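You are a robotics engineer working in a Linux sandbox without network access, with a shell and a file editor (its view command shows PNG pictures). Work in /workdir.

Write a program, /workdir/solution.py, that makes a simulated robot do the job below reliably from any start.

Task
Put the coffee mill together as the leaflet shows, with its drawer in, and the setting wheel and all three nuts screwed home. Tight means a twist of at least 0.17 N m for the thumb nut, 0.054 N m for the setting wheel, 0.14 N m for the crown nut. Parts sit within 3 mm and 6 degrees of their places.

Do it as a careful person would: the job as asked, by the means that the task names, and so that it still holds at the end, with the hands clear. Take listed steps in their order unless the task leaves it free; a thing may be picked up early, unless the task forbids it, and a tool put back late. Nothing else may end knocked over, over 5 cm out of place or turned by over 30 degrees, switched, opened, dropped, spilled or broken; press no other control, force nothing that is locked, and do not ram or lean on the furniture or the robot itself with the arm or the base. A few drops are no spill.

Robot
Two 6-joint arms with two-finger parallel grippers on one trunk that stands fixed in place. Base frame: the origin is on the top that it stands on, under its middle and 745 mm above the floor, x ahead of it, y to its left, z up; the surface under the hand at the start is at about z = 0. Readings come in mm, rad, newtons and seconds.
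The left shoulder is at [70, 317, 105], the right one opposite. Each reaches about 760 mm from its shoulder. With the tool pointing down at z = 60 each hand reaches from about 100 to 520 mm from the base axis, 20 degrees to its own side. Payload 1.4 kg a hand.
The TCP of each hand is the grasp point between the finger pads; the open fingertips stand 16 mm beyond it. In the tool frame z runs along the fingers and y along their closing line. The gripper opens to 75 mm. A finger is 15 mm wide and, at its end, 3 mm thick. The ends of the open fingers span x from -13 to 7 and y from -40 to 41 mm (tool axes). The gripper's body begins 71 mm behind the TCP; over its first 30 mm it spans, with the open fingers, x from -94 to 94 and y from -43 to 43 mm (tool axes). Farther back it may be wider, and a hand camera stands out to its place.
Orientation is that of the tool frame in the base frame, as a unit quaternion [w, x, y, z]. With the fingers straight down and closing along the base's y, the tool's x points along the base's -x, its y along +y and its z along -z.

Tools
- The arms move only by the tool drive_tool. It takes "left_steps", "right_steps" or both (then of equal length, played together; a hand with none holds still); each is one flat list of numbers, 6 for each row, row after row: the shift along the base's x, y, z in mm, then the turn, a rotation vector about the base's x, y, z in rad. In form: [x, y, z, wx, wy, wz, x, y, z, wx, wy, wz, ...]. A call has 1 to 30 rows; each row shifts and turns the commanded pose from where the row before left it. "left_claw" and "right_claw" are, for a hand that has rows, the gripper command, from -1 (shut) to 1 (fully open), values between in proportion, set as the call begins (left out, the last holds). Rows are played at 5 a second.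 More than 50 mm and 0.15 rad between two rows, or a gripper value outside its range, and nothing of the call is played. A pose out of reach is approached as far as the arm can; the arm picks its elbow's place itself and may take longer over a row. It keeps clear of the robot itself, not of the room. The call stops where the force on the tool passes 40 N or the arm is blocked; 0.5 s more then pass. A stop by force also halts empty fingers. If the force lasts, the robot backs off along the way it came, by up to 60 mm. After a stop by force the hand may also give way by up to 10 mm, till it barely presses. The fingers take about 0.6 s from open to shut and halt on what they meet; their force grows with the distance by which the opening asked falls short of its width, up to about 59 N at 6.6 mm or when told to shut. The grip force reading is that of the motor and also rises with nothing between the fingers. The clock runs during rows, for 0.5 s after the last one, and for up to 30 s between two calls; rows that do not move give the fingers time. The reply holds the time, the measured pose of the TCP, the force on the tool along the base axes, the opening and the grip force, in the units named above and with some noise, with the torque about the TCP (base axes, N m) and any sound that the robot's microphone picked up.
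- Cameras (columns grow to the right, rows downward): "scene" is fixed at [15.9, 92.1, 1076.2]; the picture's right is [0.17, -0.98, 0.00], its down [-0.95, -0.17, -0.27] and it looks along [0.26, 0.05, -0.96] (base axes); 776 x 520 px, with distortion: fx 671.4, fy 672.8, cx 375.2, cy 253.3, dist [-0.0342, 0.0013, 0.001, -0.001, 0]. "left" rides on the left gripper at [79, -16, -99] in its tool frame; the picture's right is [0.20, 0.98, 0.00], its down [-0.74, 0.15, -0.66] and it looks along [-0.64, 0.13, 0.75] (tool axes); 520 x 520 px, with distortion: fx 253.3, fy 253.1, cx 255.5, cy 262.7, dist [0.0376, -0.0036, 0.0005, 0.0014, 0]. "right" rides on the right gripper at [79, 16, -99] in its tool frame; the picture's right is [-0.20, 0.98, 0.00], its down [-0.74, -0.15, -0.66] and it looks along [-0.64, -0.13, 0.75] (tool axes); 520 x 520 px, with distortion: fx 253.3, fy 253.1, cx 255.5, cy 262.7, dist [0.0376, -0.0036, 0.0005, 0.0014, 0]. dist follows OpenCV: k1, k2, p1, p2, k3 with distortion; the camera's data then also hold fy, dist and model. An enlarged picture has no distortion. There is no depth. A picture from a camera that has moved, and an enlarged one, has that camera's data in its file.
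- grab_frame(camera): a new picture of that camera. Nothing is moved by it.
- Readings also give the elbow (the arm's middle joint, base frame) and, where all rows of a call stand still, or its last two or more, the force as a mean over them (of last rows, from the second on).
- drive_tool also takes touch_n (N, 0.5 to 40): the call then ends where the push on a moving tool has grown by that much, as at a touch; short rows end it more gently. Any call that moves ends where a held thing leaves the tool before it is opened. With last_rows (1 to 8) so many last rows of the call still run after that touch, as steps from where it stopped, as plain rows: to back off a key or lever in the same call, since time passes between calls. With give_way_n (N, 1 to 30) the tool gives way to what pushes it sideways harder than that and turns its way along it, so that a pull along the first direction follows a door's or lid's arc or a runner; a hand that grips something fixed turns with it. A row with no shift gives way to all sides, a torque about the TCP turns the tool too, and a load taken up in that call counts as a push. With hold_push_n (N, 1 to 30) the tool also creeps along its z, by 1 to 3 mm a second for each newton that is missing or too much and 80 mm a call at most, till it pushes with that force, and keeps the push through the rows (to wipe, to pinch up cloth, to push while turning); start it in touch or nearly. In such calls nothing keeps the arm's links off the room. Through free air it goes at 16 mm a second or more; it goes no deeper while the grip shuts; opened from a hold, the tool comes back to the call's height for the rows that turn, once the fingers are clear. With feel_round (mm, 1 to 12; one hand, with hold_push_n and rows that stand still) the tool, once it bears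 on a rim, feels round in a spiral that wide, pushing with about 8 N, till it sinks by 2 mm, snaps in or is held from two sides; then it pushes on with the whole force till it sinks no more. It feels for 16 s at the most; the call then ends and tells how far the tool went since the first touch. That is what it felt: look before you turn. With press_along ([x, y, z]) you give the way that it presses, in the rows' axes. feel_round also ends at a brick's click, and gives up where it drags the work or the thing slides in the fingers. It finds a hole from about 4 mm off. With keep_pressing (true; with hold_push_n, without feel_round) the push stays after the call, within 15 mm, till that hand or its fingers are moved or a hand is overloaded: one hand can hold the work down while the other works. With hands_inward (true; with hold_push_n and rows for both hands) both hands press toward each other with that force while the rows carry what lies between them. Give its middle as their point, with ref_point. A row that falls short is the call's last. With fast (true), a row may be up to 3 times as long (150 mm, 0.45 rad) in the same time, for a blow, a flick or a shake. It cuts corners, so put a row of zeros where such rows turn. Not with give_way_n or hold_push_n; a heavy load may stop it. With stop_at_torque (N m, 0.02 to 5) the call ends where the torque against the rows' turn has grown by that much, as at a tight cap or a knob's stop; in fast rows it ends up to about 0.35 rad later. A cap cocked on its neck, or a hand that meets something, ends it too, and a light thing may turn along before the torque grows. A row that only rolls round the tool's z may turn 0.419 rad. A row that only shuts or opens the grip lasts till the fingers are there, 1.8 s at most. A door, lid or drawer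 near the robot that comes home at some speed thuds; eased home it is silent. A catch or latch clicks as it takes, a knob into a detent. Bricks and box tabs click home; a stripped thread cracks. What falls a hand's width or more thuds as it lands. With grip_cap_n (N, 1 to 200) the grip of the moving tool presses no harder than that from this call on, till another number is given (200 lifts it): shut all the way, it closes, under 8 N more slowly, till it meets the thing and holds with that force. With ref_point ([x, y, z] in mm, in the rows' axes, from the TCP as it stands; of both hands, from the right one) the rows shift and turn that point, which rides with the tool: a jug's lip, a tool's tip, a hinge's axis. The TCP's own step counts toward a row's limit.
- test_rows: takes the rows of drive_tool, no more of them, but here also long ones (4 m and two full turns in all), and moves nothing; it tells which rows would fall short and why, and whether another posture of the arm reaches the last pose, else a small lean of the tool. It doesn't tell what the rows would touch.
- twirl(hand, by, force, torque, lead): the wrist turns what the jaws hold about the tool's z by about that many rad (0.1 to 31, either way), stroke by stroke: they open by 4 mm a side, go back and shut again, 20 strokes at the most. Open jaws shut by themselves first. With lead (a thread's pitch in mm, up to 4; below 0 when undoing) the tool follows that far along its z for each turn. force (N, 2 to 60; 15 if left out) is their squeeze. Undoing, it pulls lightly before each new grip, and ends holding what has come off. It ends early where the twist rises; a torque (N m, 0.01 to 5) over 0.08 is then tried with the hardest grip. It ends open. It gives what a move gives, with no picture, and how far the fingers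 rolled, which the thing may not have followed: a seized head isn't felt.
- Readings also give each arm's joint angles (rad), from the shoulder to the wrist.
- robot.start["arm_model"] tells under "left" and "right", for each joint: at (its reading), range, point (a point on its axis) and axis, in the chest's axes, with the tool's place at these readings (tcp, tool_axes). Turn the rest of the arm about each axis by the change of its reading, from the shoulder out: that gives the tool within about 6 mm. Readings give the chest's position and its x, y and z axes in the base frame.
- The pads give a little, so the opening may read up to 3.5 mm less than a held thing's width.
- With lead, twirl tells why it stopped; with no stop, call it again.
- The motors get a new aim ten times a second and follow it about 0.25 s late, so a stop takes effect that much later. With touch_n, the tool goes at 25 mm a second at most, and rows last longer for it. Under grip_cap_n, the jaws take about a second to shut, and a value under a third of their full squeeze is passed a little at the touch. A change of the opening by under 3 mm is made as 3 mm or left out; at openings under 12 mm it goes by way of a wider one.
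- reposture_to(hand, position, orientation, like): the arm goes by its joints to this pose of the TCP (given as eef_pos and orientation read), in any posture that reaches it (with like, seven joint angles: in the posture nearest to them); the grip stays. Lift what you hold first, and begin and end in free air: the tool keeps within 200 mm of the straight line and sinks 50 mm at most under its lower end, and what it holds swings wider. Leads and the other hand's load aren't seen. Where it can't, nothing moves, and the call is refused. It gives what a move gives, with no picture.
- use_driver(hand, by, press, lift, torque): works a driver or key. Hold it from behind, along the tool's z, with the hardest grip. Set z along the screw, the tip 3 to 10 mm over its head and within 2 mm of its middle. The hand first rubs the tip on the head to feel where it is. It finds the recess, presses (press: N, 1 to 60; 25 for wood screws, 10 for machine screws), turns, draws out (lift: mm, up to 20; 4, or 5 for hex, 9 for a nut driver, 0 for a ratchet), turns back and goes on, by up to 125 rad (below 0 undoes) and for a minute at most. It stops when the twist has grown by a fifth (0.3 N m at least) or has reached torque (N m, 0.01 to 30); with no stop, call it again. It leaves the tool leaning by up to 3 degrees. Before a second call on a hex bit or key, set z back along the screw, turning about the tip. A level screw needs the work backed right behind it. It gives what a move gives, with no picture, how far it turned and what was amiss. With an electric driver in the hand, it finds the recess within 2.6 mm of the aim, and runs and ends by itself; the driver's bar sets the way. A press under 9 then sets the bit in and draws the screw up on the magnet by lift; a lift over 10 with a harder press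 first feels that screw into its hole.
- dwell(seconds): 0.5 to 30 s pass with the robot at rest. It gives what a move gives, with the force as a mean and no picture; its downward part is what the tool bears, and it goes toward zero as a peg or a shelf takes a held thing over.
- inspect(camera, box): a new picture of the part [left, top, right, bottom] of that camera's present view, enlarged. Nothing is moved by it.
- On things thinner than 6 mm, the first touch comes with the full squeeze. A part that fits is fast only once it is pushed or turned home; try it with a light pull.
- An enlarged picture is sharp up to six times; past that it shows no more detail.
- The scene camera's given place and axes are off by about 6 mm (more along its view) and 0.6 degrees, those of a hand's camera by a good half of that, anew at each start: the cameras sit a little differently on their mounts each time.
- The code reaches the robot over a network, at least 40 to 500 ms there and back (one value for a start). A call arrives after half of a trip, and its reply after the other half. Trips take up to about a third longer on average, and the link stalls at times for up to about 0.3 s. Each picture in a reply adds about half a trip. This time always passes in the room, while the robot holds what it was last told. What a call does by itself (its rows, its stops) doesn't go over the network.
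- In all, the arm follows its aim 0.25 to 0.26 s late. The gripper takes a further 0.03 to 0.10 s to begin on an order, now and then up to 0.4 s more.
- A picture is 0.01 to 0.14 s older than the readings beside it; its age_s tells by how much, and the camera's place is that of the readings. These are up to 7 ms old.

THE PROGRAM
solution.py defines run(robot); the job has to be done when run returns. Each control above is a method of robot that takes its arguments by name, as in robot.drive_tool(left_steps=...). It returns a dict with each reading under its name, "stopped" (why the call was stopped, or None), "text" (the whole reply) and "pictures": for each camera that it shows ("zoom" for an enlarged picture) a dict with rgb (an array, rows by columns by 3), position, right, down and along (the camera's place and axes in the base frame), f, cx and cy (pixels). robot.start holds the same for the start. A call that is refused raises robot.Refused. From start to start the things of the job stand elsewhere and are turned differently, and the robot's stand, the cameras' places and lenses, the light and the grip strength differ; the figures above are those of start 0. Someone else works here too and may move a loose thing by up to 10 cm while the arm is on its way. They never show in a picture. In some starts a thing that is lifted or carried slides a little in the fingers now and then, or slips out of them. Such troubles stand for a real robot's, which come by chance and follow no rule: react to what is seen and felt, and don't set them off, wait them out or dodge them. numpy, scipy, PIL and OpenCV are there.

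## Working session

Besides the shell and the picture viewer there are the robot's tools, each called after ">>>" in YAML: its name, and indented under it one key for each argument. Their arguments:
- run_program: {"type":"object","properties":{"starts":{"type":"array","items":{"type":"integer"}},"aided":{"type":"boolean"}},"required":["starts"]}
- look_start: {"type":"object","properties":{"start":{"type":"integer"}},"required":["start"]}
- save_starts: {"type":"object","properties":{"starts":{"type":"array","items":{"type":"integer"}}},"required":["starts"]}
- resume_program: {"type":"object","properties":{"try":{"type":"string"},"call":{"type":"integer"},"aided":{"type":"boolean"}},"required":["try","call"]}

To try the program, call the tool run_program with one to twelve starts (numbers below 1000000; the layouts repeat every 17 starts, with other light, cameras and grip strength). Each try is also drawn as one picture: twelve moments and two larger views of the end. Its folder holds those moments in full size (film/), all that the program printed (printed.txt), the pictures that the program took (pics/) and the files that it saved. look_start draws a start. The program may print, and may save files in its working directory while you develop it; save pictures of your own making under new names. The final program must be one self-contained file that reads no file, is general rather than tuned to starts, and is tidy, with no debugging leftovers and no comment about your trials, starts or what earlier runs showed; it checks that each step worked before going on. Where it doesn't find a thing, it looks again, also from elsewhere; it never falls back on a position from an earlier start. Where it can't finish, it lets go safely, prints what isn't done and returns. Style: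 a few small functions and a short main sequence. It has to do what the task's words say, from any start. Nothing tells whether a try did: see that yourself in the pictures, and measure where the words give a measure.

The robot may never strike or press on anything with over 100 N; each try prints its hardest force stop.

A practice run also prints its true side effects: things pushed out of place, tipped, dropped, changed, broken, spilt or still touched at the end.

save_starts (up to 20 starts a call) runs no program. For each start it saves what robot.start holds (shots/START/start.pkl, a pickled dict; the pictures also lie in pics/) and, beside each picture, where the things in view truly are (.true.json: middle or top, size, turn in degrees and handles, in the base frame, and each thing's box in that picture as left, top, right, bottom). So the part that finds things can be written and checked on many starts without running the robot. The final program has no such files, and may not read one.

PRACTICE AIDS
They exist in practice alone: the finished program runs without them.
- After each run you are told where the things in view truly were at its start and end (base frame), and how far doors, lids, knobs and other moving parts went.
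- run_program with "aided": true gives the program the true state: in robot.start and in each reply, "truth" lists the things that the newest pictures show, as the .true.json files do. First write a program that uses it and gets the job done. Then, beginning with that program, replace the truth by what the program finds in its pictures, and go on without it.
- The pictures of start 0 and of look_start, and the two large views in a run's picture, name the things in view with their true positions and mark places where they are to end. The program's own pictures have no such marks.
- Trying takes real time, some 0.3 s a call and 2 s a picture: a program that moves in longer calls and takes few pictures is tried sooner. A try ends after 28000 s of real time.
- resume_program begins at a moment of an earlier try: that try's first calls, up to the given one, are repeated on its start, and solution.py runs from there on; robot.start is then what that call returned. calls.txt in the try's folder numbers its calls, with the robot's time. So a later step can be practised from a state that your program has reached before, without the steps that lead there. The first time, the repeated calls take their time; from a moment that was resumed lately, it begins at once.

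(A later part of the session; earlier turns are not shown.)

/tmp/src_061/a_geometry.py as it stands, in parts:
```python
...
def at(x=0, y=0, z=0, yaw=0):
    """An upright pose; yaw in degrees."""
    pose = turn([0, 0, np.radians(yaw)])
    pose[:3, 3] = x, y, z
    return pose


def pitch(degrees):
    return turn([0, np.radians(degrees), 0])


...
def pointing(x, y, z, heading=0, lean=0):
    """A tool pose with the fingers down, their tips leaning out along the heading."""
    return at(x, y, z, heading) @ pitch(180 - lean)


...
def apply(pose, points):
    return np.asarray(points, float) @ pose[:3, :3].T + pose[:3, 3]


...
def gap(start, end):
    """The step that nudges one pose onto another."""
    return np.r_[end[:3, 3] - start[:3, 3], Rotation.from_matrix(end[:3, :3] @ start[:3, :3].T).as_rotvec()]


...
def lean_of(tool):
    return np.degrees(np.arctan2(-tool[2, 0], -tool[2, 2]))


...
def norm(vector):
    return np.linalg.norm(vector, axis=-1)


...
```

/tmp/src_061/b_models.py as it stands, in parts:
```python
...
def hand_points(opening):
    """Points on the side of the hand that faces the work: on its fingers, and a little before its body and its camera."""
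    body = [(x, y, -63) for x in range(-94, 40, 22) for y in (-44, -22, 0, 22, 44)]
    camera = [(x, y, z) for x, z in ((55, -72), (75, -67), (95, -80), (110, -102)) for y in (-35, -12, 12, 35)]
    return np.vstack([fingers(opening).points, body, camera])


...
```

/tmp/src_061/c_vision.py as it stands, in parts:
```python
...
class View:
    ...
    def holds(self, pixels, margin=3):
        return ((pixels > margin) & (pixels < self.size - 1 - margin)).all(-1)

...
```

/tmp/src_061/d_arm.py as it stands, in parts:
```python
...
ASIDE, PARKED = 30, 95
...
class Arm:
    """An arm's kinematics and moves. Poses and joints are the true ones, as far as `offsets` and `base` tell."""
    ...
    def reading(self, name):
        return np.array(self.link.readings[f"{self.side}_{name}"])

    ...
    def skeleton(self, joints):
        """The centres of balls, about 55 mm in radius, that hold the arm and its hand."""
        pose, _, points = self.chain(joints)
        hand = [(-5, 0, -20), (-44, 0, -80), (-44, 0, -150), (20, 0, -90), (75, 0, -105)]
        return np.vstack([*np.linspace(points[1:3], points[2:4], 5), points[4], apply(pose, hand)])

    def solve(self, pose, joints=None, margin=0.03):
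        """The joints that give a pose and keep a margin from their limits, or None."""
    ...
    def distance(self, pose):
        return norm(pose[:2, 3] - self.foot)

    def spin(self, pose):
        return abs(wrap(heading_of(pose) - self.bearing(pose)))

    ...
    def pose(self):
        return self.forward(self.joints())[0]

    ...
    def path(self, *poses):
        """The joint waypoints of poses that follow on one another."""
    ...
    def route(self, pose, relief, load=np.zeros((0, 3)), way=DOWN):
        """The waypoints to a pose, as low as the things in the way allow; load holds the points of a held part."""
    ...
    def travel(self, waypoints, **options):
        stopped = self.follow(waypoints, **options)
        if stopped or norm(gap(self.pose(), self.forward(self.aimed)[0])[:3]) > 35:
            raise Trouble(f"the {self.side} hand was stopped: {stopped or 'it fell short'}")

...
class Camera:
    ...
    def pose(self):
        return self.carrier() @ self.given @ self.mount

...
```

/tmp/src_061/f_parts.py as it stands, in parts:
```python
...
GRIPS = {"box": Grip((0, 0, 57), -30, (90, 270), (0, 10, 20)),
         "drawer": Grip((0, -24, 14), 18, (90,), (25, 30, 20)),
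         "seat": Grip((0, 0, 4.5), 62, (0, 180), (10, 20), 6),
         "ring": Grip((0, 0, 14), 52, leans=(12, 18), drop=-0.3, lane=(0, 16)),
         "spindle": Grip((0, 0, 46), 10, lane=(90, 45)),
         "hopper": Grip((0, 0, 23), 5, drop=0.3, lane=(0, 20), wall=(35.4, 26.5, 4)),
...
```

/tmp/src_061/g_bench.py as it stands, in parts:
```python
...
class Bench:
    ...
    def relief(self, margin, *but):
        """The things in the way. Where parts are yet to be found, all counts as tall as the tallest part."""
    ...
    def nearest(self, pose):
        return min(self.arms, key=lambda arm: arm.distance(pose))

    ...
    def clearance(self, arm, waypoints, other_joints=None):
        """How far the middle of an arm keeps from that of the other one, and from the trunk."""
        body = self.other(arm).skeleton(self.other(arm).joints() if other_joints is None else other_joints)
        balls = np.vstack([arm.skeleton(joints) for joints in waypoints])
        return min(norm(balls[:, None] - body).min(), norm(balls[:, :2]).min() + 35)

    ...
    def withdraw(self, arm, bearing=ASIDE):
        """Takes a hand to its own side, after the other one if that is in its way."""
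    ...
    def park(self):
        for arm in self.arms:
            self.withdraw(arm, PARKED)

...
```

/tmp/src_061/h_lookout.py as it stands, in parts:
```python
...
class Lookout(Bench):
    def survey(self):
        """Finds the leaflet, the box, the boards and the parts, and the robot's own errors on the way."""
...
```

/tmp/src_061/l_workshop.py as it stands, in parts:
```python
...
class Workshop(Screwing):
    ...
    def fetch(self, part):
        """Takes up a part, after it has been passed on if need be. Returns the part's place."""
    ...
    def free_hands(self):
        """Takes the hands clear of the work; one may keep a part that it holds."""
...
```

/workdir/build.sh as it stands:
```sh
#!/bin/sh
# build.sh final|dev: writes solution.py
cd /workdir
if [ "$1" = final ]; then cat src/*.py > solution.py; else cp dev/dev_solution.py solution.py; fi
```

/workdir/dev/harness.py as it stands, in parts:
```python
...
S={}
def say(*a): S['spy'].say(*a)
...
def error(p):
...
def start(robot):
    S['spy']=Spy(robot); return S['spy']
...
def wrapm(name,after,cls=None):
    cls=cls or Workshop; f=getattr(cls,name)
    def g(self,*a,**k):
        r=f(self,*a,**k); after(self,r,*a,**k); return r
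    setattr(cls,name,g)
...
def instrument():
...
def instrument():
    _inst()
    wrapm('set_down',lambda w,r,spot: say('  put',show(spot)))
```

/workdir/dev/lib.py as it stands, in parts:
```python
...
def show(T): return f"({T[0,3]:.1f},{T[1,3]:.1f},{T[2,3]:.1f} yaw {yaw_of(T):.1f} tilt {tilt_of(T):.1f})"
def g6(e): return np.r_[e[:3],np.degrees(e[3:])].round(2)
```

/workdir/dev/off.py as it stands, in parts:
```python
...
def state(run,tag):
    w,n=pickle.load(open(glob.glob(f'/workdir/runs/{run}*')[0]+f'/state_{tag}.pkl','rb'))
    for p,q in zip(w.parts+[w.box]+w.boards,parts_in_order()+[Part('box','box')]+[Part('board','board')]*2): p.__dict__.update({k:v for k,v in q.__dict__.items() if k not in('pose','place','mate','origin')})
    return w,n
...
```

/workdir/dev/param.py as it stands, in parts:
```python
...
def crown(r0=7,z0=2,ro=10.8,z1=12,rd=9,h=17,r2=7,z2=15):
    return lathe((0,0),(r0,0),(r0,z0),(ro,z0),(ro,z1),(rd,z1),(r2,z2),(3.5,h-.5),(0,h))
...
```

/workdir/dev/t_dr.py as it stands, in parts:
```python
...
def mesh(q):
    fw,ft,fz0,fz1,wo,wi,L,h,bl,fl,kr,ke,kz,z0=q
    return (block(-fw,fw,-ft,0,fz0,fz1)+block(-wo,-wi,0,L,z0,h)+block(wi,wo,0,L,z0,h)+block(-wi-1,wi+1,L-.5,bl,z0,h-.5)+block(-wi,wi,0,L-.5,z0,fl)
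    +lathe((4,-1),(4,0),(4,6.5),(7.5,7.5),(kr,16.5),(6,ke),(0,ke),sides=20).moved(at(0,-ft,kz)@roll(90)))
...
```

View /workdir/v/out.png

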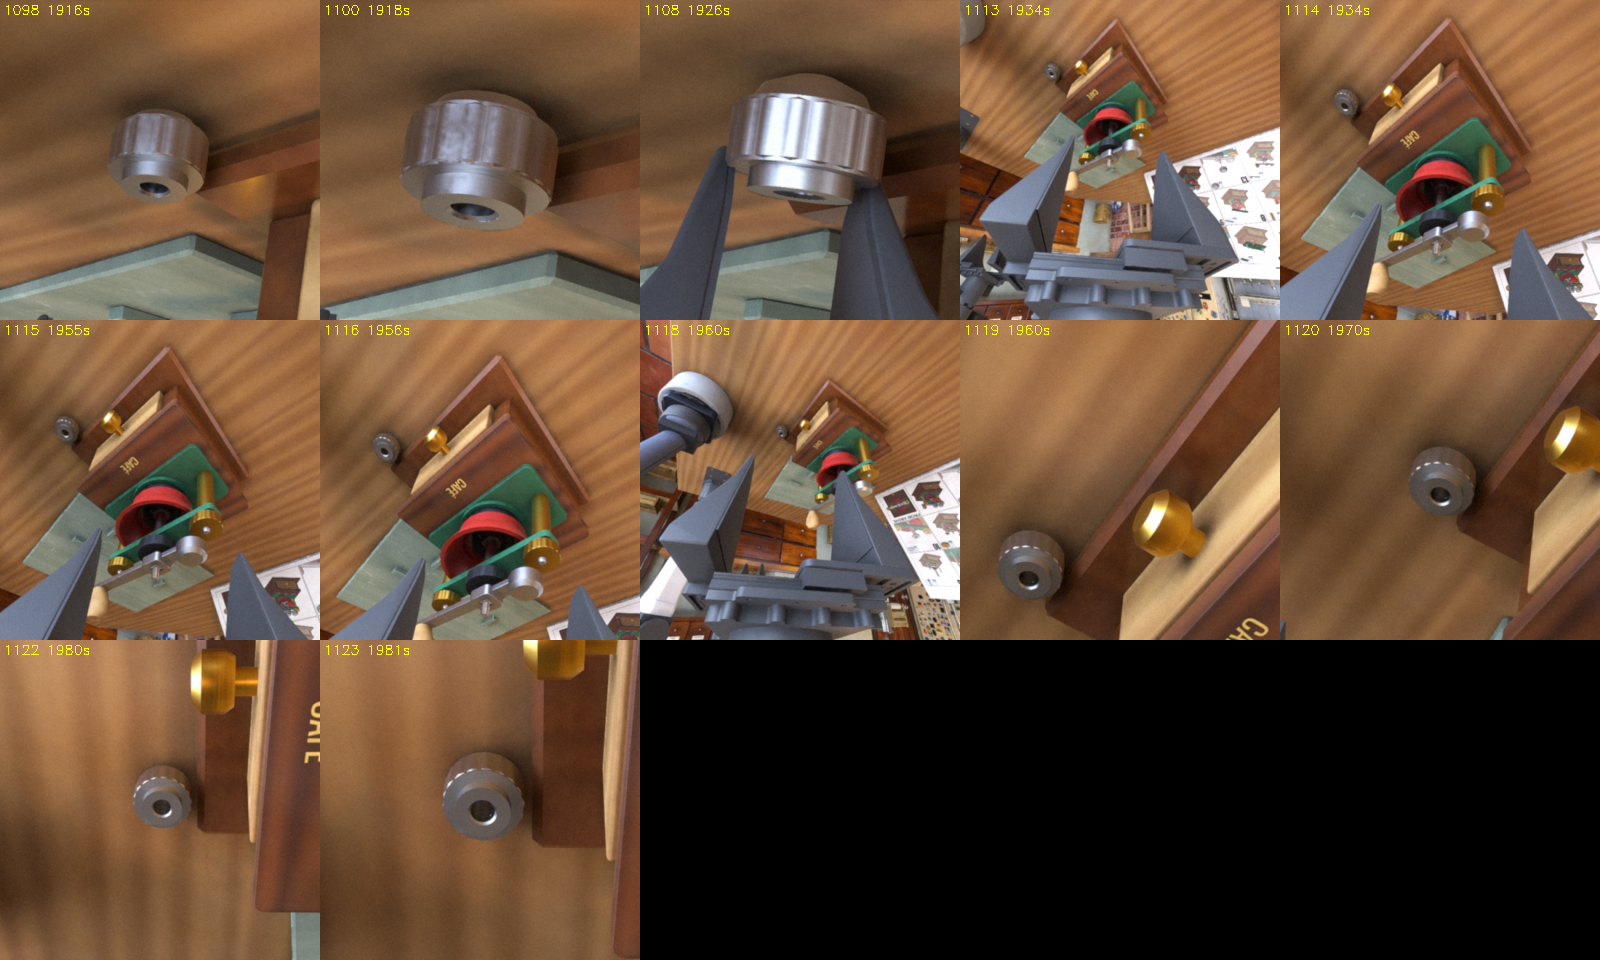

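```bash
cd /workdir && cat > /tmp/c216.py <<'EOF'
import sys; sys.path.insert(0,'/workdir/dev')
from off import *
import time
w,n=state('058_start175','crank')
B=at(238,100,0,-91); w.box.pose=B; crown=w.parts[-1]
w.boards[0].pose=at(340,440,0,-86); w.boards[1].pose=at(345,-131,0,-84)
L,R=w.arms
log=[]
def take(arm,part,hold,grip): log.append(('take',arm.side,round(lean_of(part.pose@hold)),round(arm.spin(part.pose@hold))))
def set_down(spot): log.append(('put',show(spot)))
w.take,w.set_down=take,set_down
for x,y in ((55,-99),(60,-105),(70,-105),(0,-110),(-40,-100),(82,-40),(82,30),(-82,0),(0,80)):
  for t in (160,180,90):
    rest=at(z=-apply(pitch(t),crown.mesh.points)[:,2].min())@pitch(t)
    crown.pose=B@at(x,y,0,40)@rest; log.clear(); t0=time.time()
    try: w.fetch(crown); r='ok'
    except Trouble as e: r=str(e)
    print((x,y,t),r,log,round(time.time()-t0),flush=True)
EOF
timeout 280 python /tmp/c216.py
cat > dev/dev_solution.py <<'EOF'
import os; os.environ['OPENBLAS_NUM_THREADS']='1'
import sys; sys.path.insert(0,'/workdir/dev')
from harness import *
cv2.setNumThreads(1)
def run(robot):
    instrument()
    land=Arm.land
    def logged_land(arm,pose,*a,**k):
        before=g6(gap(pose,arm.pose())).round(1); n=S['spy'].n
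        land(arm,pose,*a,**k); say('   land',arm.side,'r',round(arm.distance(pose)),'before',before,'after',g6(gap(pose,arm.pose())).round(1),'calls',S['spy'].n-n,'F',arm.reading('force'))
    Arm.land=logged_land
    wrapm('sight',lambda w,r,arm,p,*a: say('   sight',show(p.pose),error(p)))
    try:
        w=Workshop(start(robot)); w.survey(); arm=w.nearest(w.box.pose)
        for part in (w.parts[8],w.parts[9],w.parts[13],w.parts[9],w.parts[8]):
            try:
                say('==',part.name,round(arm.distance(part.pose)))
                hold=next(w.holds(arm,part.grip,part.pose,w.relief(6,part)),None)
                if hold is None: say('no hold'); continue
                w.take(arm,part,hold,part.grip); w.set_down(part.origin)
            except Trouble as t:
                say('TROUBLE',t,[f.name for f in traceback.extract_tb(t.__traceback__)[1:] if f.name!='g']); w.free_hands()
                if w.holder: w.set_down(part.origin)
    except Exception: say(traceback.format_exc())
EOF
./build.sh dev
```

```text
(55, -99, 160) the crown nut is out of reach [] 0
(55, -99, 180) the crown nut is out of reach [] 1
(55, -99, 90) the crown nut is out of reach [] 0
(60, -105, 160) the crown nut is out of reach [] 0
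(60, -105, 180) the crown nut is out of reach [] 1
(60, -105, 90) ok [('take', 'left', 5, 23), ('put', '(135.0,540.0,11.0 yaw 0.0 tilt 90.0)'), ('take', 'left', -40, 69), ('put', '(135.0,540.0,4.8 yaw 0.0 tilt 0.0)'), ('take', 'left', 20, 13)] 2
(70, -105, 160) the crown nut is out of reach [] 0
(70, -105, 180) the crown nut is out of reach [] 1
(70, -105, 90) ok [('take', 'right', 45, 53), ('put', '(165.0,-90.0,6.9 yaw -60.0 tilt 0.0)'), ('take', 'left', 20, 15)] 1
(0, -110, 160) the crown nut is out of reach [] 0
(0, -110, 180) ok [('take', 'left', 45, 51), ('put', '(135.0,540.0,15.4 yaw 180.0 tilt 90.0)'), ('take', 'left', -40, 99), ('put', '(135.0,540.0,4.8 yaw -150.0 tilt 0.0)'), ('take', 'left', 20, 13)] 2
(0, -110, 90) the crown nut is out of reach [] 0
(-40, -100, 160) the crown nut is out of reach [] 0
(-40, -100, 180) ok [('take', 'left', 45, 75), ('put', '(135.0,540.0,15.4 yaw -150.0 tilt 90.0)'), ('take', 'left', -40, 99), ('put', '(135.0,540.0,4.8 yaw -120.0 tilt 0.0)'), ('take', 'left', 20, 13)] 2
(-40, -100, 90) the crown nut is out of reach [] 0
(82, -40, 160) the crown nut is out of reach [] 0
(82, -40, 180) the crown nut is out of reach [] 1
(82, -40, 90) the crown nut is out of reach [] 0
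(82, 30, 160) the crown nut is out of reach [] 0
(82, 30, 180) the crown nut is out of reach [] 1
(82, 30, 90) the crown nut is out of reach [] 0
(-82, 0, 160) the crown nut is out of reach [] 0
(-82, 0, 180) the crown nut is out of reach [] 1
(-82, 0, 90) the crown nut is out of reach [] 0
(0, 80, 160) the crown nut is out of reach [] 0
(0, 80, 180) the crown nut is out of reach [] 1
(0, 80, 90) the crown nut is out of reach [] 0
```

>>> run_program:
  starts: [214,209,203,216]
  aided: true

```text
start 214: the program ran to its end; ended at 799 s after 336 calls; force stops 0; side effects: none; picture: runs/062_start214/film.png
truly, at the start (base frame, mm): mill box middle [219.0, 204.0, 69.0], turned -73.0 degrees; grounds drawer middle [189.0, 539.0, 29.0], turned -93.0 degrees; burr seat middle [188.0, 404.0, 21.0], turned -3.0 degrees; burr ring middle [324.0, 465.0, 18.0], turned -93.0 degrees; burr spindle middle [325.0, 389.0, 64.0], turned -93.0 degrees; bean hopper middle [335.0, -199.0, 24.0], turned -88.0 degrees; brass pillar middle [335.0, 566.0, 33.0], turned -93.0 degrees; brass pillar middle [332.0, 521.0, 33.0], turned -93.0 degrees; bearing bridge middle [302.0, -110.0, 19.0], turned 2.0 degrees; thrust washer middle [167.0, -114.0, 18.0], turned -88.0 degrees; mill crank middle [239.0, -49.0, 34.0], turned 2.0 degrees; thumb nut middle [154.0, -175.0, 14.0], turned -88.0 degrees; thumb nut middle [156.0, -230.0, 14.0], turned -88.0 degrees; setting wheel middle [219.0, -167.0, 13.0], turned -88.0 degrees; crown nut middle [221.0, -227.0, 17.0], turned -88.0 degrees; burr board middle [250.0, 473.0, 11.0], turned -93.0 degrees
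truly, at the end (base frame, mm): mill box middle [219.0, 204.0, 69.0], turned -73.0 degrees; grounds drawer middle [189.0, 539.0, 29.0], turned -93.0 degrees; burr seat middle [188.0, 404.0, 21.0], turned -3.0 degrees; burr ring middle [324.0, 465.0, 18.0], turned -93.0 degrees; burr spindle middle [325.0, 389.0, 64.0], turned -93.0 degrees; bean hopper middle [335.0, -199.0, 24.0], turned -88.0 degrees; brass pillar middle [335.0, 566.0, 33.0], turned -93.0 degrees; brass pillar middle [332.0, 521.0, 33.0], turned -93.0 degrees; bearing bridge middle [302.0, -110.0, 19.0], turned 2.0 degrees; thrust washer middle [167.0, -114.0, 18.0], turned -88.0 degrees; mill crank middle [239.0, -49.0, 34.0], turned 2.0 degrees; thumb nut middle [155.0, -173.0, 14.0], turned -88.0 degrees; thumb nut middle [156.0, -230.0, 14.0], turned -88.0 degrees; crank board middle [253.0, -136.0, 8.0], turned -88.0 degrees

start 209: the program ran to its end; ended at 319 s after 172 calls; force stops 0; side effects: none; picture: runs/062_start209/film.png
truly, at the start (base frame, mm): mill box middle [322.0, 195.0, 69.0], turned -96.0 degrees; grounds drawer middle [285.0, 524.0, 29.0], turned -89.0 degrees; burr seat middle [294.0, 390.0, 21.0], turned 1.0 degrees; burr ring middle [426.0, 461.0, 18.0], turned -89.0 degrees; burr spindle middle [432.0, 385.0, 64.0], turned -89.0 degrees; bean hopper middle [446.0, -169.0, 24.0], turned -90.0 degrees; brass pillar middle [428.0, 563.0, 33.0], turned -89.0 degrees; brass pillar middle [429.0, 517.0, 33.0], turned -89.0 degrees; bearing bridge middle [415.0, -79.0, 19.0], turned 0.0 degrees; thrust washer middle [280.0, -80.0, 18.0], turned -90.0 degrees; mill crank middle [354.0, -16.0, 34.0], turned 0.0 degrees; thumb nut middle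 [266.0, -140.0, 14.0], turned -90.0 degrees; thumb nut middle [266.0, -195.0, 14.0], turned -90.0 degrees; setting wheel middle [331.0, -134.0, 13.0], turned -90.0 degrees; crown nut middle [331.0, -194.0, 17.0], turned -90.0 degrees; crank board middle [365.0, -104.0, 8.0], turned -90.0 degrees
truly, at the end (base frame, mm): mill box middle [322.0, 195.0, 69.0], turned -96.0 degrees; grounds drawer middle [285.0, 524.0, 29.0], turned -89.0 degrees; burr seat middle [294.0, 390.0, 21.0], turned 1.0 degrees; burr ring middle [426.0, 461.0, 18.0], turned -89.0 degrees; burr spindle middle [432.0, 385.0, 64.0], turned -89.0 degrees; bean hopper middle [446.0, -169.0, 24.0], turned -90.0 degrees; brass pillar middle [428.0, 563.0, 33.0], turned -89.0 degrees; brass pillar middle [429.0, 517.0, 33.0], turned -89.0 degrees; bearing bridge middle [415.0, -79.0, 19.0], turned 0.0 degrees; thrust washer middle [280.0, -80.0, 18.0], turned -90.0 degrees; mill crank middle [354.0, -16.0, 34.0], turned 0.0 degrees; thumb nut middle [269.0, -139.0, 14.0], turned -82.0 degrees; thumb nut middle [268.0, -192.0, 14.0], turned -83.0 degrees; setting wheel middle [331.0, -134.0, 13.0], turned -90.0 degrees; crown nut middle [331.0, -194.0, 17.0], turned -90.0 degrees; crank board middle [365.0, -104.0, 8.0], turned -90.0 degrees

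start 203: the program ran to its end; ended at 400 s after 201 calls; force stops 0; side effects: none; picture: runs/062_start203/film.png
truly, at the start (base frame, mm): mill box middle [364.0, 183.0, 69.0], turned -95.0 degrees; grounds drawer middle [244.0, 496.0, 29.0], turned -80.0 degrees; burr seat middle [274.0, 365.0, 21.0], turned 10.0 degrees; burr ring middle [393.0, 456.0, 18.0], turned -80.0 degrees; burr spindle middle [411.0, 382.0, 64.0], turned -80.0 degrees; bean hopper middle [443.0, -160.0, 24.0], turned -87.0 degrees; brass pillar middle [379.0, 557.0, 33.0], turned -80.0 degrees; brass pillar middle [388.0, 512.0, 33.0], turned -80.0 degrees; bearing bridge middle [409.0, -71.0, 19.0], turned 3.0 degrees; thrust washer middle [274.0, -78.0, 18.0], turned -87.0 degrees; mill crank middle [344.0, -12.0, 34.0], turned 3.0 degrees; thumb nut middle [262.0, -139.0, 14.0], turned -87.0 degrees; thumb nut middle [265.0, -194.0, 14.0], turned -87.0 degrees; setting wheel middle [327.0, -131.0, 13.0], turned -87.0 degrees; crown nut middle [330.0, -191.0, 17.0], turned -87.0 degrees; burr board middle [318.0, 447.0, 11.0], turned -80.0 degrees
truly, at the end (base frame, mm): mill box middle [364.0, 183.0, 69.0], turned -95.0 degrees; grounds drawer middle [244.0, 496.0, 29.0], turned -80.0 degrees; burr seat middle [274.0, 365.0, 21.0], turned 10.0 degrees; burr ring middle [393.0, 456.0, 18.0], turned -80.0 degrees; burr spindle middle [411.0, 382.0, 64.0], turned -80.0 degrees; bean hopper middle [443.0, -160.0, 24.0], turned -87.0 degrees; brass pillar middle [379.0, 557.0, 33.0], turned -80.0 degrees; brass pillar middle [388.0, 512.0, 33.0], turned -80.0 degrees; bearing bridge middle [409.0, -71.0, 19.0], turned 3.0 degrees; mill crank middle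 [344.0, -12.0, 34.0], turned 3.0 degrees; thumb nut middle [291.0, -127.0, 14.0], turned -80.0 degrees; thumb nut middle [268.0, -196.0, 14.0], turned -79.0 degrees; setting wheel middle [326.0, -131.0, 13.0], turned -87.0 degrees; crown nut middle [332.0, -192.0, 17.0], turned -78.0 degrees; crank board middle [360.0, -99.0, 8.0], turned -87.0 degrees; leaflet middle [615.0, 180.0, 133.0], turned -90.0 degrees

start 216: the program ran to its end; ended at 292 s after 134 calls; force stops 0; side effects: none; picture: runs/062_start216/film.png
truly, at the start (base frame, mm): mill box middle [333.0, 199.0, 69.0], turned -93.0 degrees; grounds drawer middle [260.0, 497.0, 29.0], turned -86.0 degrees; burr seat middle [276.0, 364.0, 21.0], turned 4.0 degrees; burr ring middle [404.0, 442.0, 18.0], turned -86.0 degrees; burr spindle middle [415.0, 366.0, 64.0], turned -86.0 degrees; bean hopper middle [432.0, -187.0, 24.0], turned -84.0 degrees; brass pillar middle [401.0, 544.0, 33.0], turned -86.0 degrees; brass pillar middle [405.0, 498.0, 33.0], turned -86.0 degrees; bearing bridge middle [392.0, -101.0, 19.0], turned 6.0 degrees; thrust washer middle [258.0, -115.0, 18.0], turned -84.0 degrees; mill crank middle [325.0, -44.0, 34.0], turned 6.0 degrees; thumb nut middle [249.0, -176.0, 14.0], turned -84.0 degrees; thumb nut middle [255.0, -230.0, 14.0], turned -84.0 degrees; setting wheel middle [314.0, -164.0, 13.0], turned -84.0 degrees; crown nut middle [320.0, -224.0, 17.0], turned -84.0 degrees; crank board middle [345.0, -131.0, 8.0], turned -84.0 degrees
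truly, at the end (base frame, mm): mill box middle [333.0, 199.0, 69.0], turned -93.0 degrees; grounds drawer middle [260.0, 497.0, 29.0], turned -86.0 degrees; burr seat middle [276.0, 364.0, 21.0], turned 4.0 degrees; burr ring middle [404.0, 442.0, 18.0], turned -86.0 degrees; burr spindle middle [415.0, 366.0, 64.0], turned -86.0 degrees; bean hopper middle [432.0, -187.0, 24.0], turned -84.0 degrees; brass pillar middle [401.0, 544.0, 33.0], turned -86.0 degrees; brass pillar middle [405.0, 498.0, 33.0], turned -86.0 degrees; bearing bridge middle [392.0, -101.0, 19.0], turned 6.0 degrees; mill crank middle [325.0, -44.0, 34.0], turned 6.0 degrees; thumb nut middle [250.0, -174.0, 14.0], turned -84.0 degrees; thumb nut middle [255.0, -230.0, 14.0], turned -84.0 degrees; crank board middle [345.0, -131.0, 8.0], turned -84.0 degrees
```

```bash
cd /workdir && ./build.sh final && for s in 214 209 203 216; do echo "--- $s"; sed -n '/ cal \[/,$p' runs/062_start$s/out.txt | cut -c1-250; done
```

```text
--- 214
[214 t=632] cal [ 1  2  4  4  2  3  2  5  2 19  2  4  4  2  1  1  2  1  2  1  1  1  1] cpu 407
[214 t=632] saved cal call 214
[214 t=632] == first thumb nut 485
[217 t=668]    sight (153.2,-178.2,7.3 yaw 91.5 tilt 0.0) [-1, -3, -1] 0
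[219 t=669]    sight (153.2,-178.5,7.6 yaw 91.5 tilt 0.0) [-1, -3, 0] 0
[223 t=674]    land left r 485 before [ 0.5 -2.1  9.7 -1.1  0.1  0.1] after [ 0.   0.6 -1.9  0.3 -0.1  0.2] calls 3 F [-0.2  3.3 -1.3]
[225 t=676]    MOVED thumb nut [ 156. -175.   14.] [ 156. -175.   40.] -88.0 0
[226 t=676]   took left 23.8 r 485 spin 9 hold [ 1.  0. -1. -0. -0.  0.]
[230 t=680]    MOVED thumb nut [ 155. -176.   35.] [ 155. -171.   22.] -88.0 2
[231 t=682]    MOVED thumb nut [ 155. -171.   22.] [ 155. -174.   35.] -88.0 1
[232 t=683]    MOVED thumb nut [ 155. -174.   35.] [ 155. -174.   25.] -88.0 1
[233 t=684]    MOVED thumb nut [ 155. -174.   25.] [ 156. -174.   35.] -88.0 0
[234 t=685]    MOVED thumb nut [ 156. -174.   35.] [ 154. -172.   23.] -88.0 1
[235 t=686]    MOVED thumb nut [ 154. -172.   23.] [ 155. -177.   37.] -88.0 1
[236 t=688]    MOVED thumb nut [ 155. -177.   37.] [ 155. -174.   22.] -88.0 1
[237 t=689]    land left r 484 before [ 0.8  0.3 -0.5  0.3 -0.   0. ] after [ 0.8  0.3 -0.5  0.3 -0.   0. ] calls 0 F [ 0.7 -4.5  0.6]
[239 t=691]   put (153.2,-178.5,7.6 yaw 91.5 tilt 0.0)
[239 t=691] == second thumb nut 538
[242 t=695]    sight (155.2,-233.5,8.2 yaw 91.5 tilt 0.0) [-1, -3, 0] 0
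[243 t=696]    >> drive_tool None left hand out of reach, approached as far as the arm can: row 1 (row 1: the arm would meet the other arm; short by 6.0 mm and 0.017 rad)
[244 t=697]    >> drive_tool None left hand out of reach, approached as far as the arm can: row 1 (row 1: the arm would meet the other arm; short by 15.0 mm and 0.035 rad)
[245 t=698]    >> drive_tool None left hand out of reach, approached as far as the arm can: row 1 (row 1: the arm would meet the other arm; short by 14.0 mm and 0.035 rad)
[246 t=698]    >> drive_tool None left hand out of reach, approached as far as the arm can: row 1 (row 1: the arm would meet the other arm; short by 13.0 mm and 0.035 rad)
[247 t=699]    >> drive_tool None left hand out of reach, approached as far as the arm can: row 1 (row 1: the arm would meet the other arm; short by 13.0 mm and 0.035 rad)
[248 t=700]    >> drive_tool None left hand out of reach, approached as far as the arm can: row 1 (row 1: the arm would meet the other arm; short by 12.0 mm and 0.035 rad)
[249 t=701]    >> drive_tool None left hand out of reach, approached as far as the arm can: row 1 (row 1: the arm would meet the other arm; short by 14.0 mm and 0.035 rad)
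[250 t=702]    >> drive_tool None left hand out of reach, approached as far as the arm can: row 1 (row 1: the arm would meet the other arm; short by 12.0 mm and 0.035 rad)
[251 t=702]    sight (153.6,-233.3,7.4 yaw 91.5 tilt 0.0) [-2, -3, -1] 0
[252 t=703]    >> drive_tool None left hand out of reach, approached as far as the arm can: row 1 (row 1: the arm would meet the other arm; short by 21.0 mm and 0.035 rad)
[253 t=704]    >> drive_tool None left hand out of reach, approached as far as the arm can: row 1 (row 1: the arm would meet the other arm; short by 15.0 mm and 0.0 rad)
[254 t=704]    >> drive_tool None left hand out of reach, approached as far as the arm can: row 1 (row 1: the arm would meet the other arm; short by 16.0 mm and 0.0 rad)
[255 t=705]    >> drive_tool None left hand out of reach, approached as far as the arm can: row 1 (row 1: the arm would meet the other arm; short by 16.0 mm and 0.0 rad)
[256 t=706]    >> drive_tool None left hand out of reach, approached as far as the arm can: row 1 (row 1: the arm would meet the other arm; short by 15.0 mm and 0.0 rad)
[256 t=706]    land left r 538 before [-3.1  1.2 46.6 -0.1 -0.3  0.6] after [-3.5  1.1 46.4 -0.1 -0.3  0.6] calls 4 F [-0.3  1.9  0. ]
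[261 t=711] TROUBLE the fingers missed the second thumb nut ['take', 'grasp']
[263 t=714] == crown nut 551
[266 t=719]    sight (219.9,-230.0,8.3 yaw 91.5 tilt 0.0) [-1, -3, 0] 0
[272 t=725]    sight (220.1,-229.8,8.8 yaw 91.5 tilt 0.0) [-1, -3, 0] 0
[273 t=727]    land left r 550 before [ 1.5  1.3 -1.5  0.5  0.2  0.2] after [ 1.5  1.3 -1.5  0.5  0.2  0.2] calls 0 F [ 1.7 -6.6  0.1]
[276 t=729]   took left 19.4 r 552 spin 15 hold [-0.  0. -1.  0. -2. -1.]
[278 t=736]    MOVED crown nut [ 225. -228.   59.] [ 221. -226.   35.] -83.0 1
[280 t=737]    MOVED crown nut [ 221. -226.   36.] [ 221. -225.   21.] -84.0 1
[281 t=738]    MOVED crown nut [ 221. -225.   21.] [ 222. -227.   29.] -83.0 0
[282 t=740]    MOVED crown nut [ 222. -227.   29.] [ 222. -228.   37.] -83.0 0
[284 t=742]    MOVED crown nut [ 220. -229.   39.] [ 221. -226.   27.] -83.0 1
[286 t=745]    MOVED crown nut [ 219. -227.   28.] [ 221. -228.   36.] -83.0 1
[288 t=747]    MOVED crown nut [ 221. -227.   30.] [ 223. -227.   17.] -83.0 0
[289 t=748]    land left r 550 before [ 2.1 -0.  -1.1  0.   0.   0.2] after [ 0.5  0.3 -1.  -0.   0.2 -0.1] calls 1 F [ 0.9 -4.6  0.1]
[291 t=750]   put (220.1,-229.8,8.8 yaw 91.5 tilt 0.0)
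[291 t=750] == second thumb nut 541
[294 t=758]    sight (155.5,-233.2,7.6 yaw 91.5 tilt 0.0) [-1, -3, 0] 0
[295 t=759]    >> drive_tool None left hand out of reach, approached as far as the arm can: row 1 (row 1: the arm would meet the other arm; short by 7.0 mm and 0.017 rad)
[296 t=760]    >> drive_tool None left hand out of reach, approached as far as the arm can: row 1 (row 1: the arm would meet the other arm; short by 13.0 mm and 0.035 rad)
[297 t=760]    >> drive_tool None left hand out of reach, approached as far as the arm can: row 1 (row 1: the arm would meet the other arm; short by 13.0 mm and 0.035 rad)
[298 t=761]    >> drive_tool None left hand out of reach, approached as far as the arm can: row 1 (row 1: the arm would meet the other arm; short by 11.0 mm and 0.035 rad)
[299 t=762]    >> drive_tool None left hand out of reach, approached as far as the arm can: row 1 (row 1: the arm would meet the other arm; short by 12.0 mm and 0.035 rad)
[300 t=763]    >> drive_tool None left hand out of reach, approached as far as the arm can: row 1 (row 1: the arm would meet the other arm; short by 11.0 mm and 0.035 rad)
[301 t=764]    >> drive_tool None left hand out of reach, approached as far as the arm can: row 1 (row 1: the arm would meet the other arm; short by 11.0 mm and 0.035 rad)
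[302 t=764]    >> drive_tool None left hand out of reach, approached as far as the arm can: row 1 (row 1: the arm would meet the other arm; short by 11.0 mm and 0.035 rad)
[303 t=764]    sight (153.6,-233.4,7.7 yaw 91.5 tilt 0.0) [-2, -3, 0] 0
[304 t=766]    >> drive_tool None left hand out of reach, approached as far as the arm can: row 1 (row 1: the arm would meet the other arm; short by 16.0 mm and 0.035 rad)
[305 t=766]    >> drive_tool None left hand out of reach, approached as far as the arm can: row 1 (row 1: the arm would meet the other arm; short by 14.0 mm and 0.0 rad)
[306 t=767]    >> drive_tool None left hand out of reach, approached as far as the arm can: row 1 (row 1: the arm would meet the other arm; short by 13.0 mm and 0.0 rad)
[307 t=768]    >> drive_tool None left hand out of reach, approached as far as the arm can: row 1 (row 1: the arm would meet the other arm; short by 13.0 mm and 0.0 rad)
[308 t=769]    >> drive_tool None left hand out of reach, approached as far as the arm can: row 1 (row 1: the arm would meet the other arm; short by 13.0 mm and 0.0 rad)
[308 t=769]    land left r 538 before [-2.3  0.7 40.7  0.2 -0.1  0.4] after [-2.5  0.7 40.6  0.2 -0.1  0.3] calls 4 F [ 0.3  0.5 -0.8]
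[311 t=772]    >> drive_tool None left hand out of reach, approached as far as the arm can: row 1 (row 1: the arm would meet the other arm; short by 4.0 mm and 0.0 rad)
[313 t=774] TROUBLE the fingers missed the second thumb nut ['take', 'grasp']
[315 t=776] == first thumb nut 487
[318 t=780]    sight (153.8,-177.4,7.6 yaw 91.5 tilt 0.0) [-1, -3, 0] 0
[321 t=783]    sight (153.7,-177.5,7.2 yaw 91.5 tilt 0.0) [-1, -3, -1] 0
[323 t=786]    land left r 484 before [ 1.2 -1.2  2.5 -0.4 -0.3 -0.4] after [ 0.3  0.2  0.4 -0.1 -0.   0.1] calls 1 F [ 1.  -1.2  1.5]
[325 t=788]    MOVED thumb nut [ 156. -174.   14.] [ 155. -169.   31.] -88.0 2
[326 t=788]   took left 23.8 r 480 spin 10 hold [ 1.  0.  1.  1. -0.  0.]
[327 t=790]    MOVED thumb nut [ 155. -169.   31.] [ 153. -177.   41.] -88.0 0
[330 t=792]    MOVED thumb nut [ 155. -175.   38.] [ 155. -172.   18.] -88.0 2
[331 t=794]    MOVED thumb nut [ 155. -172.   18.] [ 155. -174.   34.] -88.0 0
[333 t=796]    MOVED thumb nut [ 155. -174.   28.] [ 155. -174.   19.] -88.0 0
[334 t=797]    land left r 484 before [-0.3 -0.4  3.2 -0.2 -0.1 -0. ] after [-0.   0.1  0.3 -0.2 -0.2  0. ] calls 1 F [-0.4 -1.8  0.8]
[336 t=799]   put (153.7,-177.5,7.2 yaw 91.5 tilt 0.0)
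--- 209
[91 t=177] cal [ 2  2  2  6  2  3  4  2  1  2  1  3  2  2  1  2 27  8  3  9  2  2  2  1  2  2] cpu 61
[91 t=177] saved cal call 91
[91 t=177] == first thumb nut 535
[94 t=234]    sight (254.4,-198.7,9.4 yaw 90.2 tilt 0.0) [-12, -4, 1] 0
[98 t=238]    sight (254.1,-198.8,9.7 yaw 90.2 tilt 0.0) [-12, -4, 2] 0
[103 t=243]    land left r 532 before [ 0.8 -0.5  2.2 -0.3 -0.2 -0.2] after [ 0.6  0.2  1.5 -0.1 -0.1  0.2] calls 4 F [-0.8  2.4 -0.1]
[105 t=246]    MOVED thumb nut [ 266. -195.   14.] [ 266. -195.   41.] -81.0 1
[106 t=246]   took left 22.2 r 532 spin 9 hold [0. 0. 2. 0. 0. 0.]
[109 t=249]    MOVED thumb nut [ 263. -194.   34.] [ 266. -195.   26.] -81.0 1
[110 t=250]    MOVED thumb nut [ 266. -195.   26.] [ 268. -193.   14.] -80.0 0
[111 t=251]    land left r 532 before [ 2.3  1.4 -1.  -0.1 -0.1  0.2] after [ 0.6  0.7 -1.  -0.1 -0.2 -0. ] calls 1 F [ 1.3 -2.   0.8]
[113 t=254]   put (254.1,-198.8,9.7 yaw 90.2 tilt 0.0)
[113 t=254] == second thumb nut 484
[115 t=256]    sight (254.5,-143.9,9.3 yaw 90.2 tilt 0.0) [-12, -4, 1] 0
[117 t=258]    sight (254.5,-143.5,9.6 yaw 90.2 tilt 0.0) [-11, -3, 2] 0
[120 t=262]    land left r 482 before [ 2.5 -1.4  8.3 -1.3 -0.3  0. ] after [ 0.7  0.8 -2.9  0.3  0.1 -0.1] calls 2 F [-1.   4.  -0.7]
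[122 t=264]    MOVED thumb nut [ 268. -138.   14.] [ 268. -137.   40.] -85.0 0
[123 t=264]   took left 22.4 r 481 spin 6 hold [ 0.  0. -2.  0. -1. -0.]
[124 t=266]    MOVED thumb nut [ 268. -137.   40.] [ 263. -138.   31.] -85.0 1
[127 t=269]    MOVED thumb nut [ 266. -139.   28.] [ 268. -140.   18.] -85.0 1
[128 t=270]    land left r 482 before [ 1.4 -0.2  3.  -0.2  0.1 -0.1] after [ 0.4  0.4 -1.2 -0.1  0.1 -0.2] calls 1 F [ 2.3 -5.5  1. ]
[130 t=272]   put (254.5,-143.5,9.6 yaw 90.2 tilt 0.0)
[130 t=272] == crown nut 562
[130 t=272] no hold
[130 t=272] == second thumb nut 484
[132 t=274]    sight (256.1,-142.6,9.4 yaw 90.2 tilt 0.0) [-11, -5, 1] 0
[134 t=276]    sight (256.5,-142.6,9.9 yaw 90.2 tilt 0.0) [-11, -5, 2] 0
[138 t=280]    land left r 482 before [-0.6  0.1  6.5 -0.4 -0.6  0.2] after [ 0.7 -0.6 -0.3  0.   0.1 -0.2] calls 3 F [-2.1  4.6 -0.1]
[140 t=283]    MOVED thumb nut [ 268. -138.   14.] [ 267. -135.   35.] -82.0 1
[141 t=283]   took left 22.0 r 482 spin 6 hold [-2. -1.  1.  0. -0.  0.]
[144 t=286]    MOVED thumb nut [ 268. -139.   39.] [ 267. -136.   25.] -82.0 1
[151 t=295]    MOVED thumb nut [ 267. -138.   25.] [ 267. -140.   40.] -82.0 1
[152 t=297]    MOVED thumb nut [ 267. -140.   40.] [ 269. -139.   16.] -82.0 0
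[152 t=297]    land left r 485 before [ 1.  -0.7 -0.3 -0.2 -0.2 -0. ] after [ 1.  -0.7 -0.3 -0.2 -0.2 -0. ] calls 0 F [-2.2  3.3 -1. ]
[154 t=299]   put (256.5,-142.6,9.9 yaw 90.2 tilt 0.0)
[154 t=299] == first thumb nut 535
[156 t=302]    sight (256.4,-197.6,9.8 yaw 90.2 tilt 0.0) [-12, -5, 2] 0
[159 t=304]    sight (256.4,-197.1,10.1 yaw 90.2 tilt 0.0) [-12, -4, 2] 0
[162 t=308]    land left r 531 before [ 0.6  0.2  3.  -0.   0.1  0.3] after [ 0.2 -0.2  0.5 -0.2 -0.  -0.1] calls 2 F [ 0.5 -1.6  0. ]
[164 t=310]    MOVED thumb nut [ 269. -193.   14.] [ 269. -193.   43.] -83.0 1
[165 t=310]   took left 22.1 r 532 spin 9 hold [-0.  0.  1. -0. -1. -0.]
[168 t=314]    MOVED thumb nut [ 267. -195.   40.] [ 268. -193.   24.] -83.0 1
[170 t=316]    MOVED thumb nut [ 267. -193.   27.] [ 269. -192.   15.] -83.0 1
[170 t=316]    land left r 532 before [0.6 1.  0.1 0.1 0.  0.1] after [0.6 1.  0.1 0.1 0.  0.1] calls 0 F [ 0.8 -4.5  0.3]
[172 t=319]   put (256.4,-197.1,10.1 yaw 90.2 tilt 0.0)
--- 203
[94 t=249] cal [1 1 2 4 4 3 3 3 2 1 1 2 2 2 1 2 3 5 3 4 6 2 2 1 2 1] cpu 66
[94 t=249] saved cal call 94
[94 t=249] == first thumb nut 483
[98 t=265]    sight (270.6,-134.7,6.9 yaw 94.3 tilt 0.0) [9, 4, -1] 0
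[100 t=267]    sight (270.8,-133.7,6.0 yaw 94.3 tilt 0.0) [9, 5, -2] 0
[103 t=272]    land left r 480 before [ 0.4  1.2  4.  -0.5 -0.4  0. ] after [ 0.8 -0.6 -0.1 -0.1 -0.   0. ] calls 2 F [-2.1  5.1 -1.1]
[105 t=274]    MOVED thumb nut [ 263. -139.   15.] [ 262. -138.   40.] -78.0 0
[106 t=274]   took left 22.1 r 481 spin 8 hold [-1. -1.  1.  0. -0.  0.]
[114 t=286]    MOVED thumb nut [ 261. -140.   29.] [ 262. -138.   14.] -78.0 0
[114 t=286]    land left r 482 before [ 0.5  1.1 -1.8  0.   0.2 -0. ] after [ 0.5  1.1 -1.8  0.   0.2 -0. ] calls 0 F [-1.7  3.5  0.3]
[116 t=288]   put (270.8,-133.7,6.0 yaw 94.3 tilt 0.0)
[116 t=288] == second thumb nut 534
[117 t=292]    MOVED thumb nut [ 262. -138.   14.] [ 291. -127.   14.] -81.0 0
[118 t=292]    sight (276.1,-191.7,8.7 yaw 94.3 tilt 0.0) [11, 2, 1] 0
[120 t=294]    sight (275.9,-191.4,8.4 yaw 94.3 tilt 0.0) [11, 3, 0] 0
[121 t=296]    land left r 535 before [ 0.2  1.8 -4.7  0.4  0.4  0.2] after [ 0.2  1.8 -4.7  0.4  0.4  0.2] calls 0 F [ 1.3 -5.1  0.6]
[123 t=299]    MOVED thumb nut [ 265. -195.   14.] [ 268. -195.   51.] -78.0 1
[124 t=299]   took left 22.3 r 534 spin 10 hold [-1. -0. -3.  1. -1.  0.]
[125 t=301]    MOVED thumb nut [ 267. -195.   51.] [ 262. -195.   25.] -78.0 2
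[128 t=305]    MOVED thumb nut [ 265. -196.   30.] [ 267. -196.   16.] -77.0 1
[129 t=306]    land left r 535 before [ 2.   0.8 -0.6  0.1  0.2  0.2] after [ 1.9 -0.3  0.  -0.3 -0.   0.2] calls 1 F [ 1.8 -3.7  0. ]
[131 t=309]   put (275.9,-191.4,8.4 yaw 94.3 tilt 0.0)
[131 t=309] == crown nut 558
[133 t=311]    sight (340.2,-184.3,7.0 yaw 94.3 tilt 0.0) [10, 7, -2] 0
[136 t=315]    sight (340.3,-184.0,7.2 yaw 94.3 tilt 0.0) [10, 7, -1] 0
[141 t=322]    land left r 556 before [-1.2  2.9 -3.8  0.5  0.4  0.2] after [-1.2  2.4 -3.2  0.5  0.5 -0.1] calls 4 F [-4.9  7.1 -1.8]
[143 t=324]    MOVED crown nut [ 330. -190.   17.] [ 330. -190.   49.] -78.0 1
[144 t=324]   took left 19.4 r 555 spin 4 hold [-0.  0. -1.  0. -1.  0.]
[145 t=327]    MOVED crown nut [ 330. -190.   49.] [ 329. -190.   28.] -78.0 1
[148 t=330]    MOVED crown nut [ 330. -191.   29.] [ 329. -192.   38.] -78.0 0
[149 t=332]    MOVED crown nut [ 329. -192.   38.] [ 328. -190.   28.] -78.0 0
[154 t=339]    MOVED crown nut [ 329. -190.   30.] [ 331. -192.   40.] -78.0 1
[155 t=340]    MOVED crown nut [ 331. -192.   40.] [ 332. -193.   17.] -78.0 1
[156 t=341]    land left r 556 before [ 2.2 -1.8 -1.6 -0.5 -0.1 -0.2] after [ 1.5 -1.2 -1.6 -0.5 -0.1 -0.2] calls 1 F [ 2.4 -5.1  0.7]
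[158 t=344]   put (340.3,-184.0,7.2 yaw 94.3 tilt 0.0)
[158 t=344] == second thumb nut 537
[160 t=346]    sight (277.2,-192.2,7.0 yaw 94.3 tilt 0.0) [9, 5, -1] 0
[162 t=348]    sight (278.0,-191.5,6.6 yaw 94.3 tilt 0.0) [10, 5, -1] 0
[164 t=352]    land left r 535 before [ 1.5  3.1 -0.3  0.   0.2  0.4] after [ 0.4  1.4  0.5 -0.2  0.1  0. ] calls 1 F [-0.8  2.  -1.6]
[166 t=355]    MOVED thumb nut [ 269. -196.   14.] [ 271. -200.   54.] -80.0 1
[167 t=355]   took left 22.0 r 538 spin 11 hold [-0.  0.  3. -0.  0.  0.]
[168 t=357]    MOVED thumb nut [ 271. -200.   54.] [ 265. -195.   27.] -81.0 2
[171 t=360]    MOVED thumb nut [ 266. -195.   22.] [ 267. -199.   31.] -79.0 1
[173 t=363]    MOVED thumb nut [ 268. -198.   29.] [ 268. -196.   14.] -79.0 1
[173 t=363]    land left r 535 before [ 0.   0.9 -0.8  0.  -0.   0.1] after [ 0.   0.9 -0.8  0.  -0.   0.1] calls 0 F [ 2.4 -7.1  0.4]
[175 t=366]   put (278.0,-191.5,6.6 yaw 94.3 tilt 0.0)
[175 t=366] == first thumb nut 482
[177 t=369]    sight (299.4,-120.9,6.9 yaw 94.3 tilt 0.0) [8, 6, -1] 0
[179 t=371]    sight (299.9,-120.9,6.4 yaw 94.3 tilt 0.0) [9, 6, -2] 0
[184 t=378]    land left r 482 before [ 0.4 -0.4  3.5 -0.7 -0.2  0.1] after [-0.2  0.   1.9 -0.1 -0.  -0. ] calls 4 F [-2.4  3.4 -0.3]
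[186 t=380]    MOVED thumb nut [ 292. -127.   14.] [ 291. -125.   38.] -81.0 1
[187 t=380]   took left 22.0 r 480 spin 5 hold [-0. -0.  3.  0. -0.  1.]
[188 t=383]    MOVED thumb nut [ 291. -125.   38.] [ 291. -127.   29.] -80.0 2
[190 t=385]    MOVED thumb nut [ 291. -126.   29.] [ 292. -132.   39.] -81.0 1
[192 t=387]    MOVED thumb nut [ 290. -129.   37.] [ 291. -125.   18.] -80.0 2
[193 t=389]    MOVED thumb nut [ 291. -125.   18.] [ 291. -129.   32.] -80.0 0
[195 t=392]    MOVED thumb nut [ 291. -127.   37.] [ 291. -125.   21.] -80.0 1
[196 t=393]    MOVED thumb nut [ 291. -125.   21.] [ 292. -129.   34.] -80.0 0
[198 t=396]    MOVED thumb nut [ 290. -126.   32.] [ 292. -127.   18.] -80.0 0
[199 t=397]    land left r 483 before [ 0.5 -0.1  1.8 -0.2 -0.2  0.1] after [ 0.2  0.2 -1.4 -0.1 -0.1  0.2] calls 1 F [-0.3  0.3  0.4]
[201 t=399]   put (299.9,-120.9,6.4 yaw 94.3 tilt 0.0)
--- 216
[93 t=184] cal [2 2 3 4 2 4 4 2 2 7 2 3 2 2 2 2 8 4 8 2 1 3 1 3 3] cpu 64
[93 t=184] saved cal call 93
[93 t=184] == first thumb nut 507
[96 t=245]    sight (239.5,-175.8,9.2 yaw 95.8 tilt 0.0) [-9, 0, 1] 0
[98 t=247]    sight (240.1,-175.6,9.6 yaw 95.8 tilt 0.0) [-9, 0, 2] 0
[99 t=249]    land left r 506 before [ 1.2  1.1 -1.3  0.2  0.4  0.2] after [ 1.2  1.1 -1.3  0.2  0.4  0.2] calls 0 F [ 1.9 -5.   0.7]
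[101 t=252]    MOVED thumb nut [ 251. -176.   14.] [ 252. -174.   42.] -84.0 0
[102 t=252]   took left 23.9 r 505 spin 15 hold [ 1.  0. -2.  0. -1.  0.]
[105 t=256]    MOVED thumb nut [ 249. -176.   38.] [ 248. -175.   24.] -84.0 1
[113 t=266]    MOVED thumb nut [ 251. -176.   26.] [ 250. -175.   17.] -84.0 1
[114 t=267]    land left r 505 before [0.4 0.8 1.8 0.2 0.  0. ] after [ 0.7  0.4 -1.3  0.   0.   0. ] calls 1 F [-0.3 -0.4  0.6]
[116 t=270]   put (240.1,-175.6,9.6 yaw 95.8 tilt 0.0)
[116 t=270] == second thumb nut 560
[116 t=270] no hold
[116 t=270] == crown nut 578
[116 t=270] no hold
[116 t=270] == second thumb nut 560
[116 t=270] no hold
[116 t=270] == first thumb nut 509
[118 t=272]    sight (240.4,-175.2,9.3 yaw 95.8 tilt 0.0) [-10, 0, 1] 0
[120 t=274]    sight (240.7,-174.8,9.8 yaw 95.9 tilt 0.0) [-9, 0, 2] 0
[122 t=278]    land left r 506 before [ 2.2  1.3 -0.3  0.2  0.2  0.3] after [ 0.8  0.7 -0.6  0.2  0.1 -0. ] calls 1 F [ 0.8 -3.2  0.5]
[124 t=280]    MOVED thumb nut [ 253. -175.   14.] [ 254. -178.   50.] -84.0 1
[125 t=280]   took left 23.9 r 508 spin 15 hold [ 1.  0. -1.  0. -0. -0.]
[126 t=282]    MOVED thumb nut [ 254. -178.   50.] [ 248. -175.   36.] -84.0 1
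[128 t=284]    MOVED thumb nut [ 249. -175.   35.] [ 249. -176.   26.] -84.0 1
[132 t=289]    MOVED thumb nut [ 250. -175.   29.] [ 250. -174.   15.] -84.0 1
[132 t=289]    land left r 504 before [ 0.3  0.4 -0.2  0.   0.2  0.2] after [ 0.3  0.4 -0.2  0.   0.2  0.2] calls 0 F [-0.5  0.  -0.8]
[134 t=292]   put (240.7,-174.8,9.8 yaw 95.9 tilt 0.0)
```

```bash
cd /workdir && cat > dev/dev_solution.py <<'EOF'
import os; os.environ['OPENBLAS_NUM_THREADS']='1'
import sys; sys.path.insert(0,'/workdir/dev')
from harness import *
cv2.setNumThreads(1)
def run(robot):
    w=Workshop(robot); w.park(); L,R=w.arms; out=[]; pts=hand_points(41)
    for swing in (PARKED,ASIDE):
        w.withdraw(R,swing)
        if swing==PARKED: L.travel(w.route(L,at(200,-60,0,-70)@pointing(0,0,150,0,25)))
        for x,y in ((135,-215),(150,-225),(165,-230),(180,-230),(140,-175)):
            for heading in (-110,-85,-70,-55,-40):
                for lean in (20,):
                    T=at(x,y,8)@GRIPS['nut'].hold(heading,lean); j=L.solve(T)
                    if j is None: continue
                    r=robot.test_rows(left_steps=gap(L.pose(),T).tolist())
                    d=norm(apply(T,pts)[:,:2]-R.foot).min(); c=w.clearance(L,[j]); b=norm(L.skeleton(j)[:,:2]-R.foot).min()
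                    print(swing,x,y,heading,'pts',round(d),'clear',round(c),'balls',round(b),'|',r['text'].replace('\n',' ')[:150])
EOF
./build.sh dev
```

```text
(no output)
```

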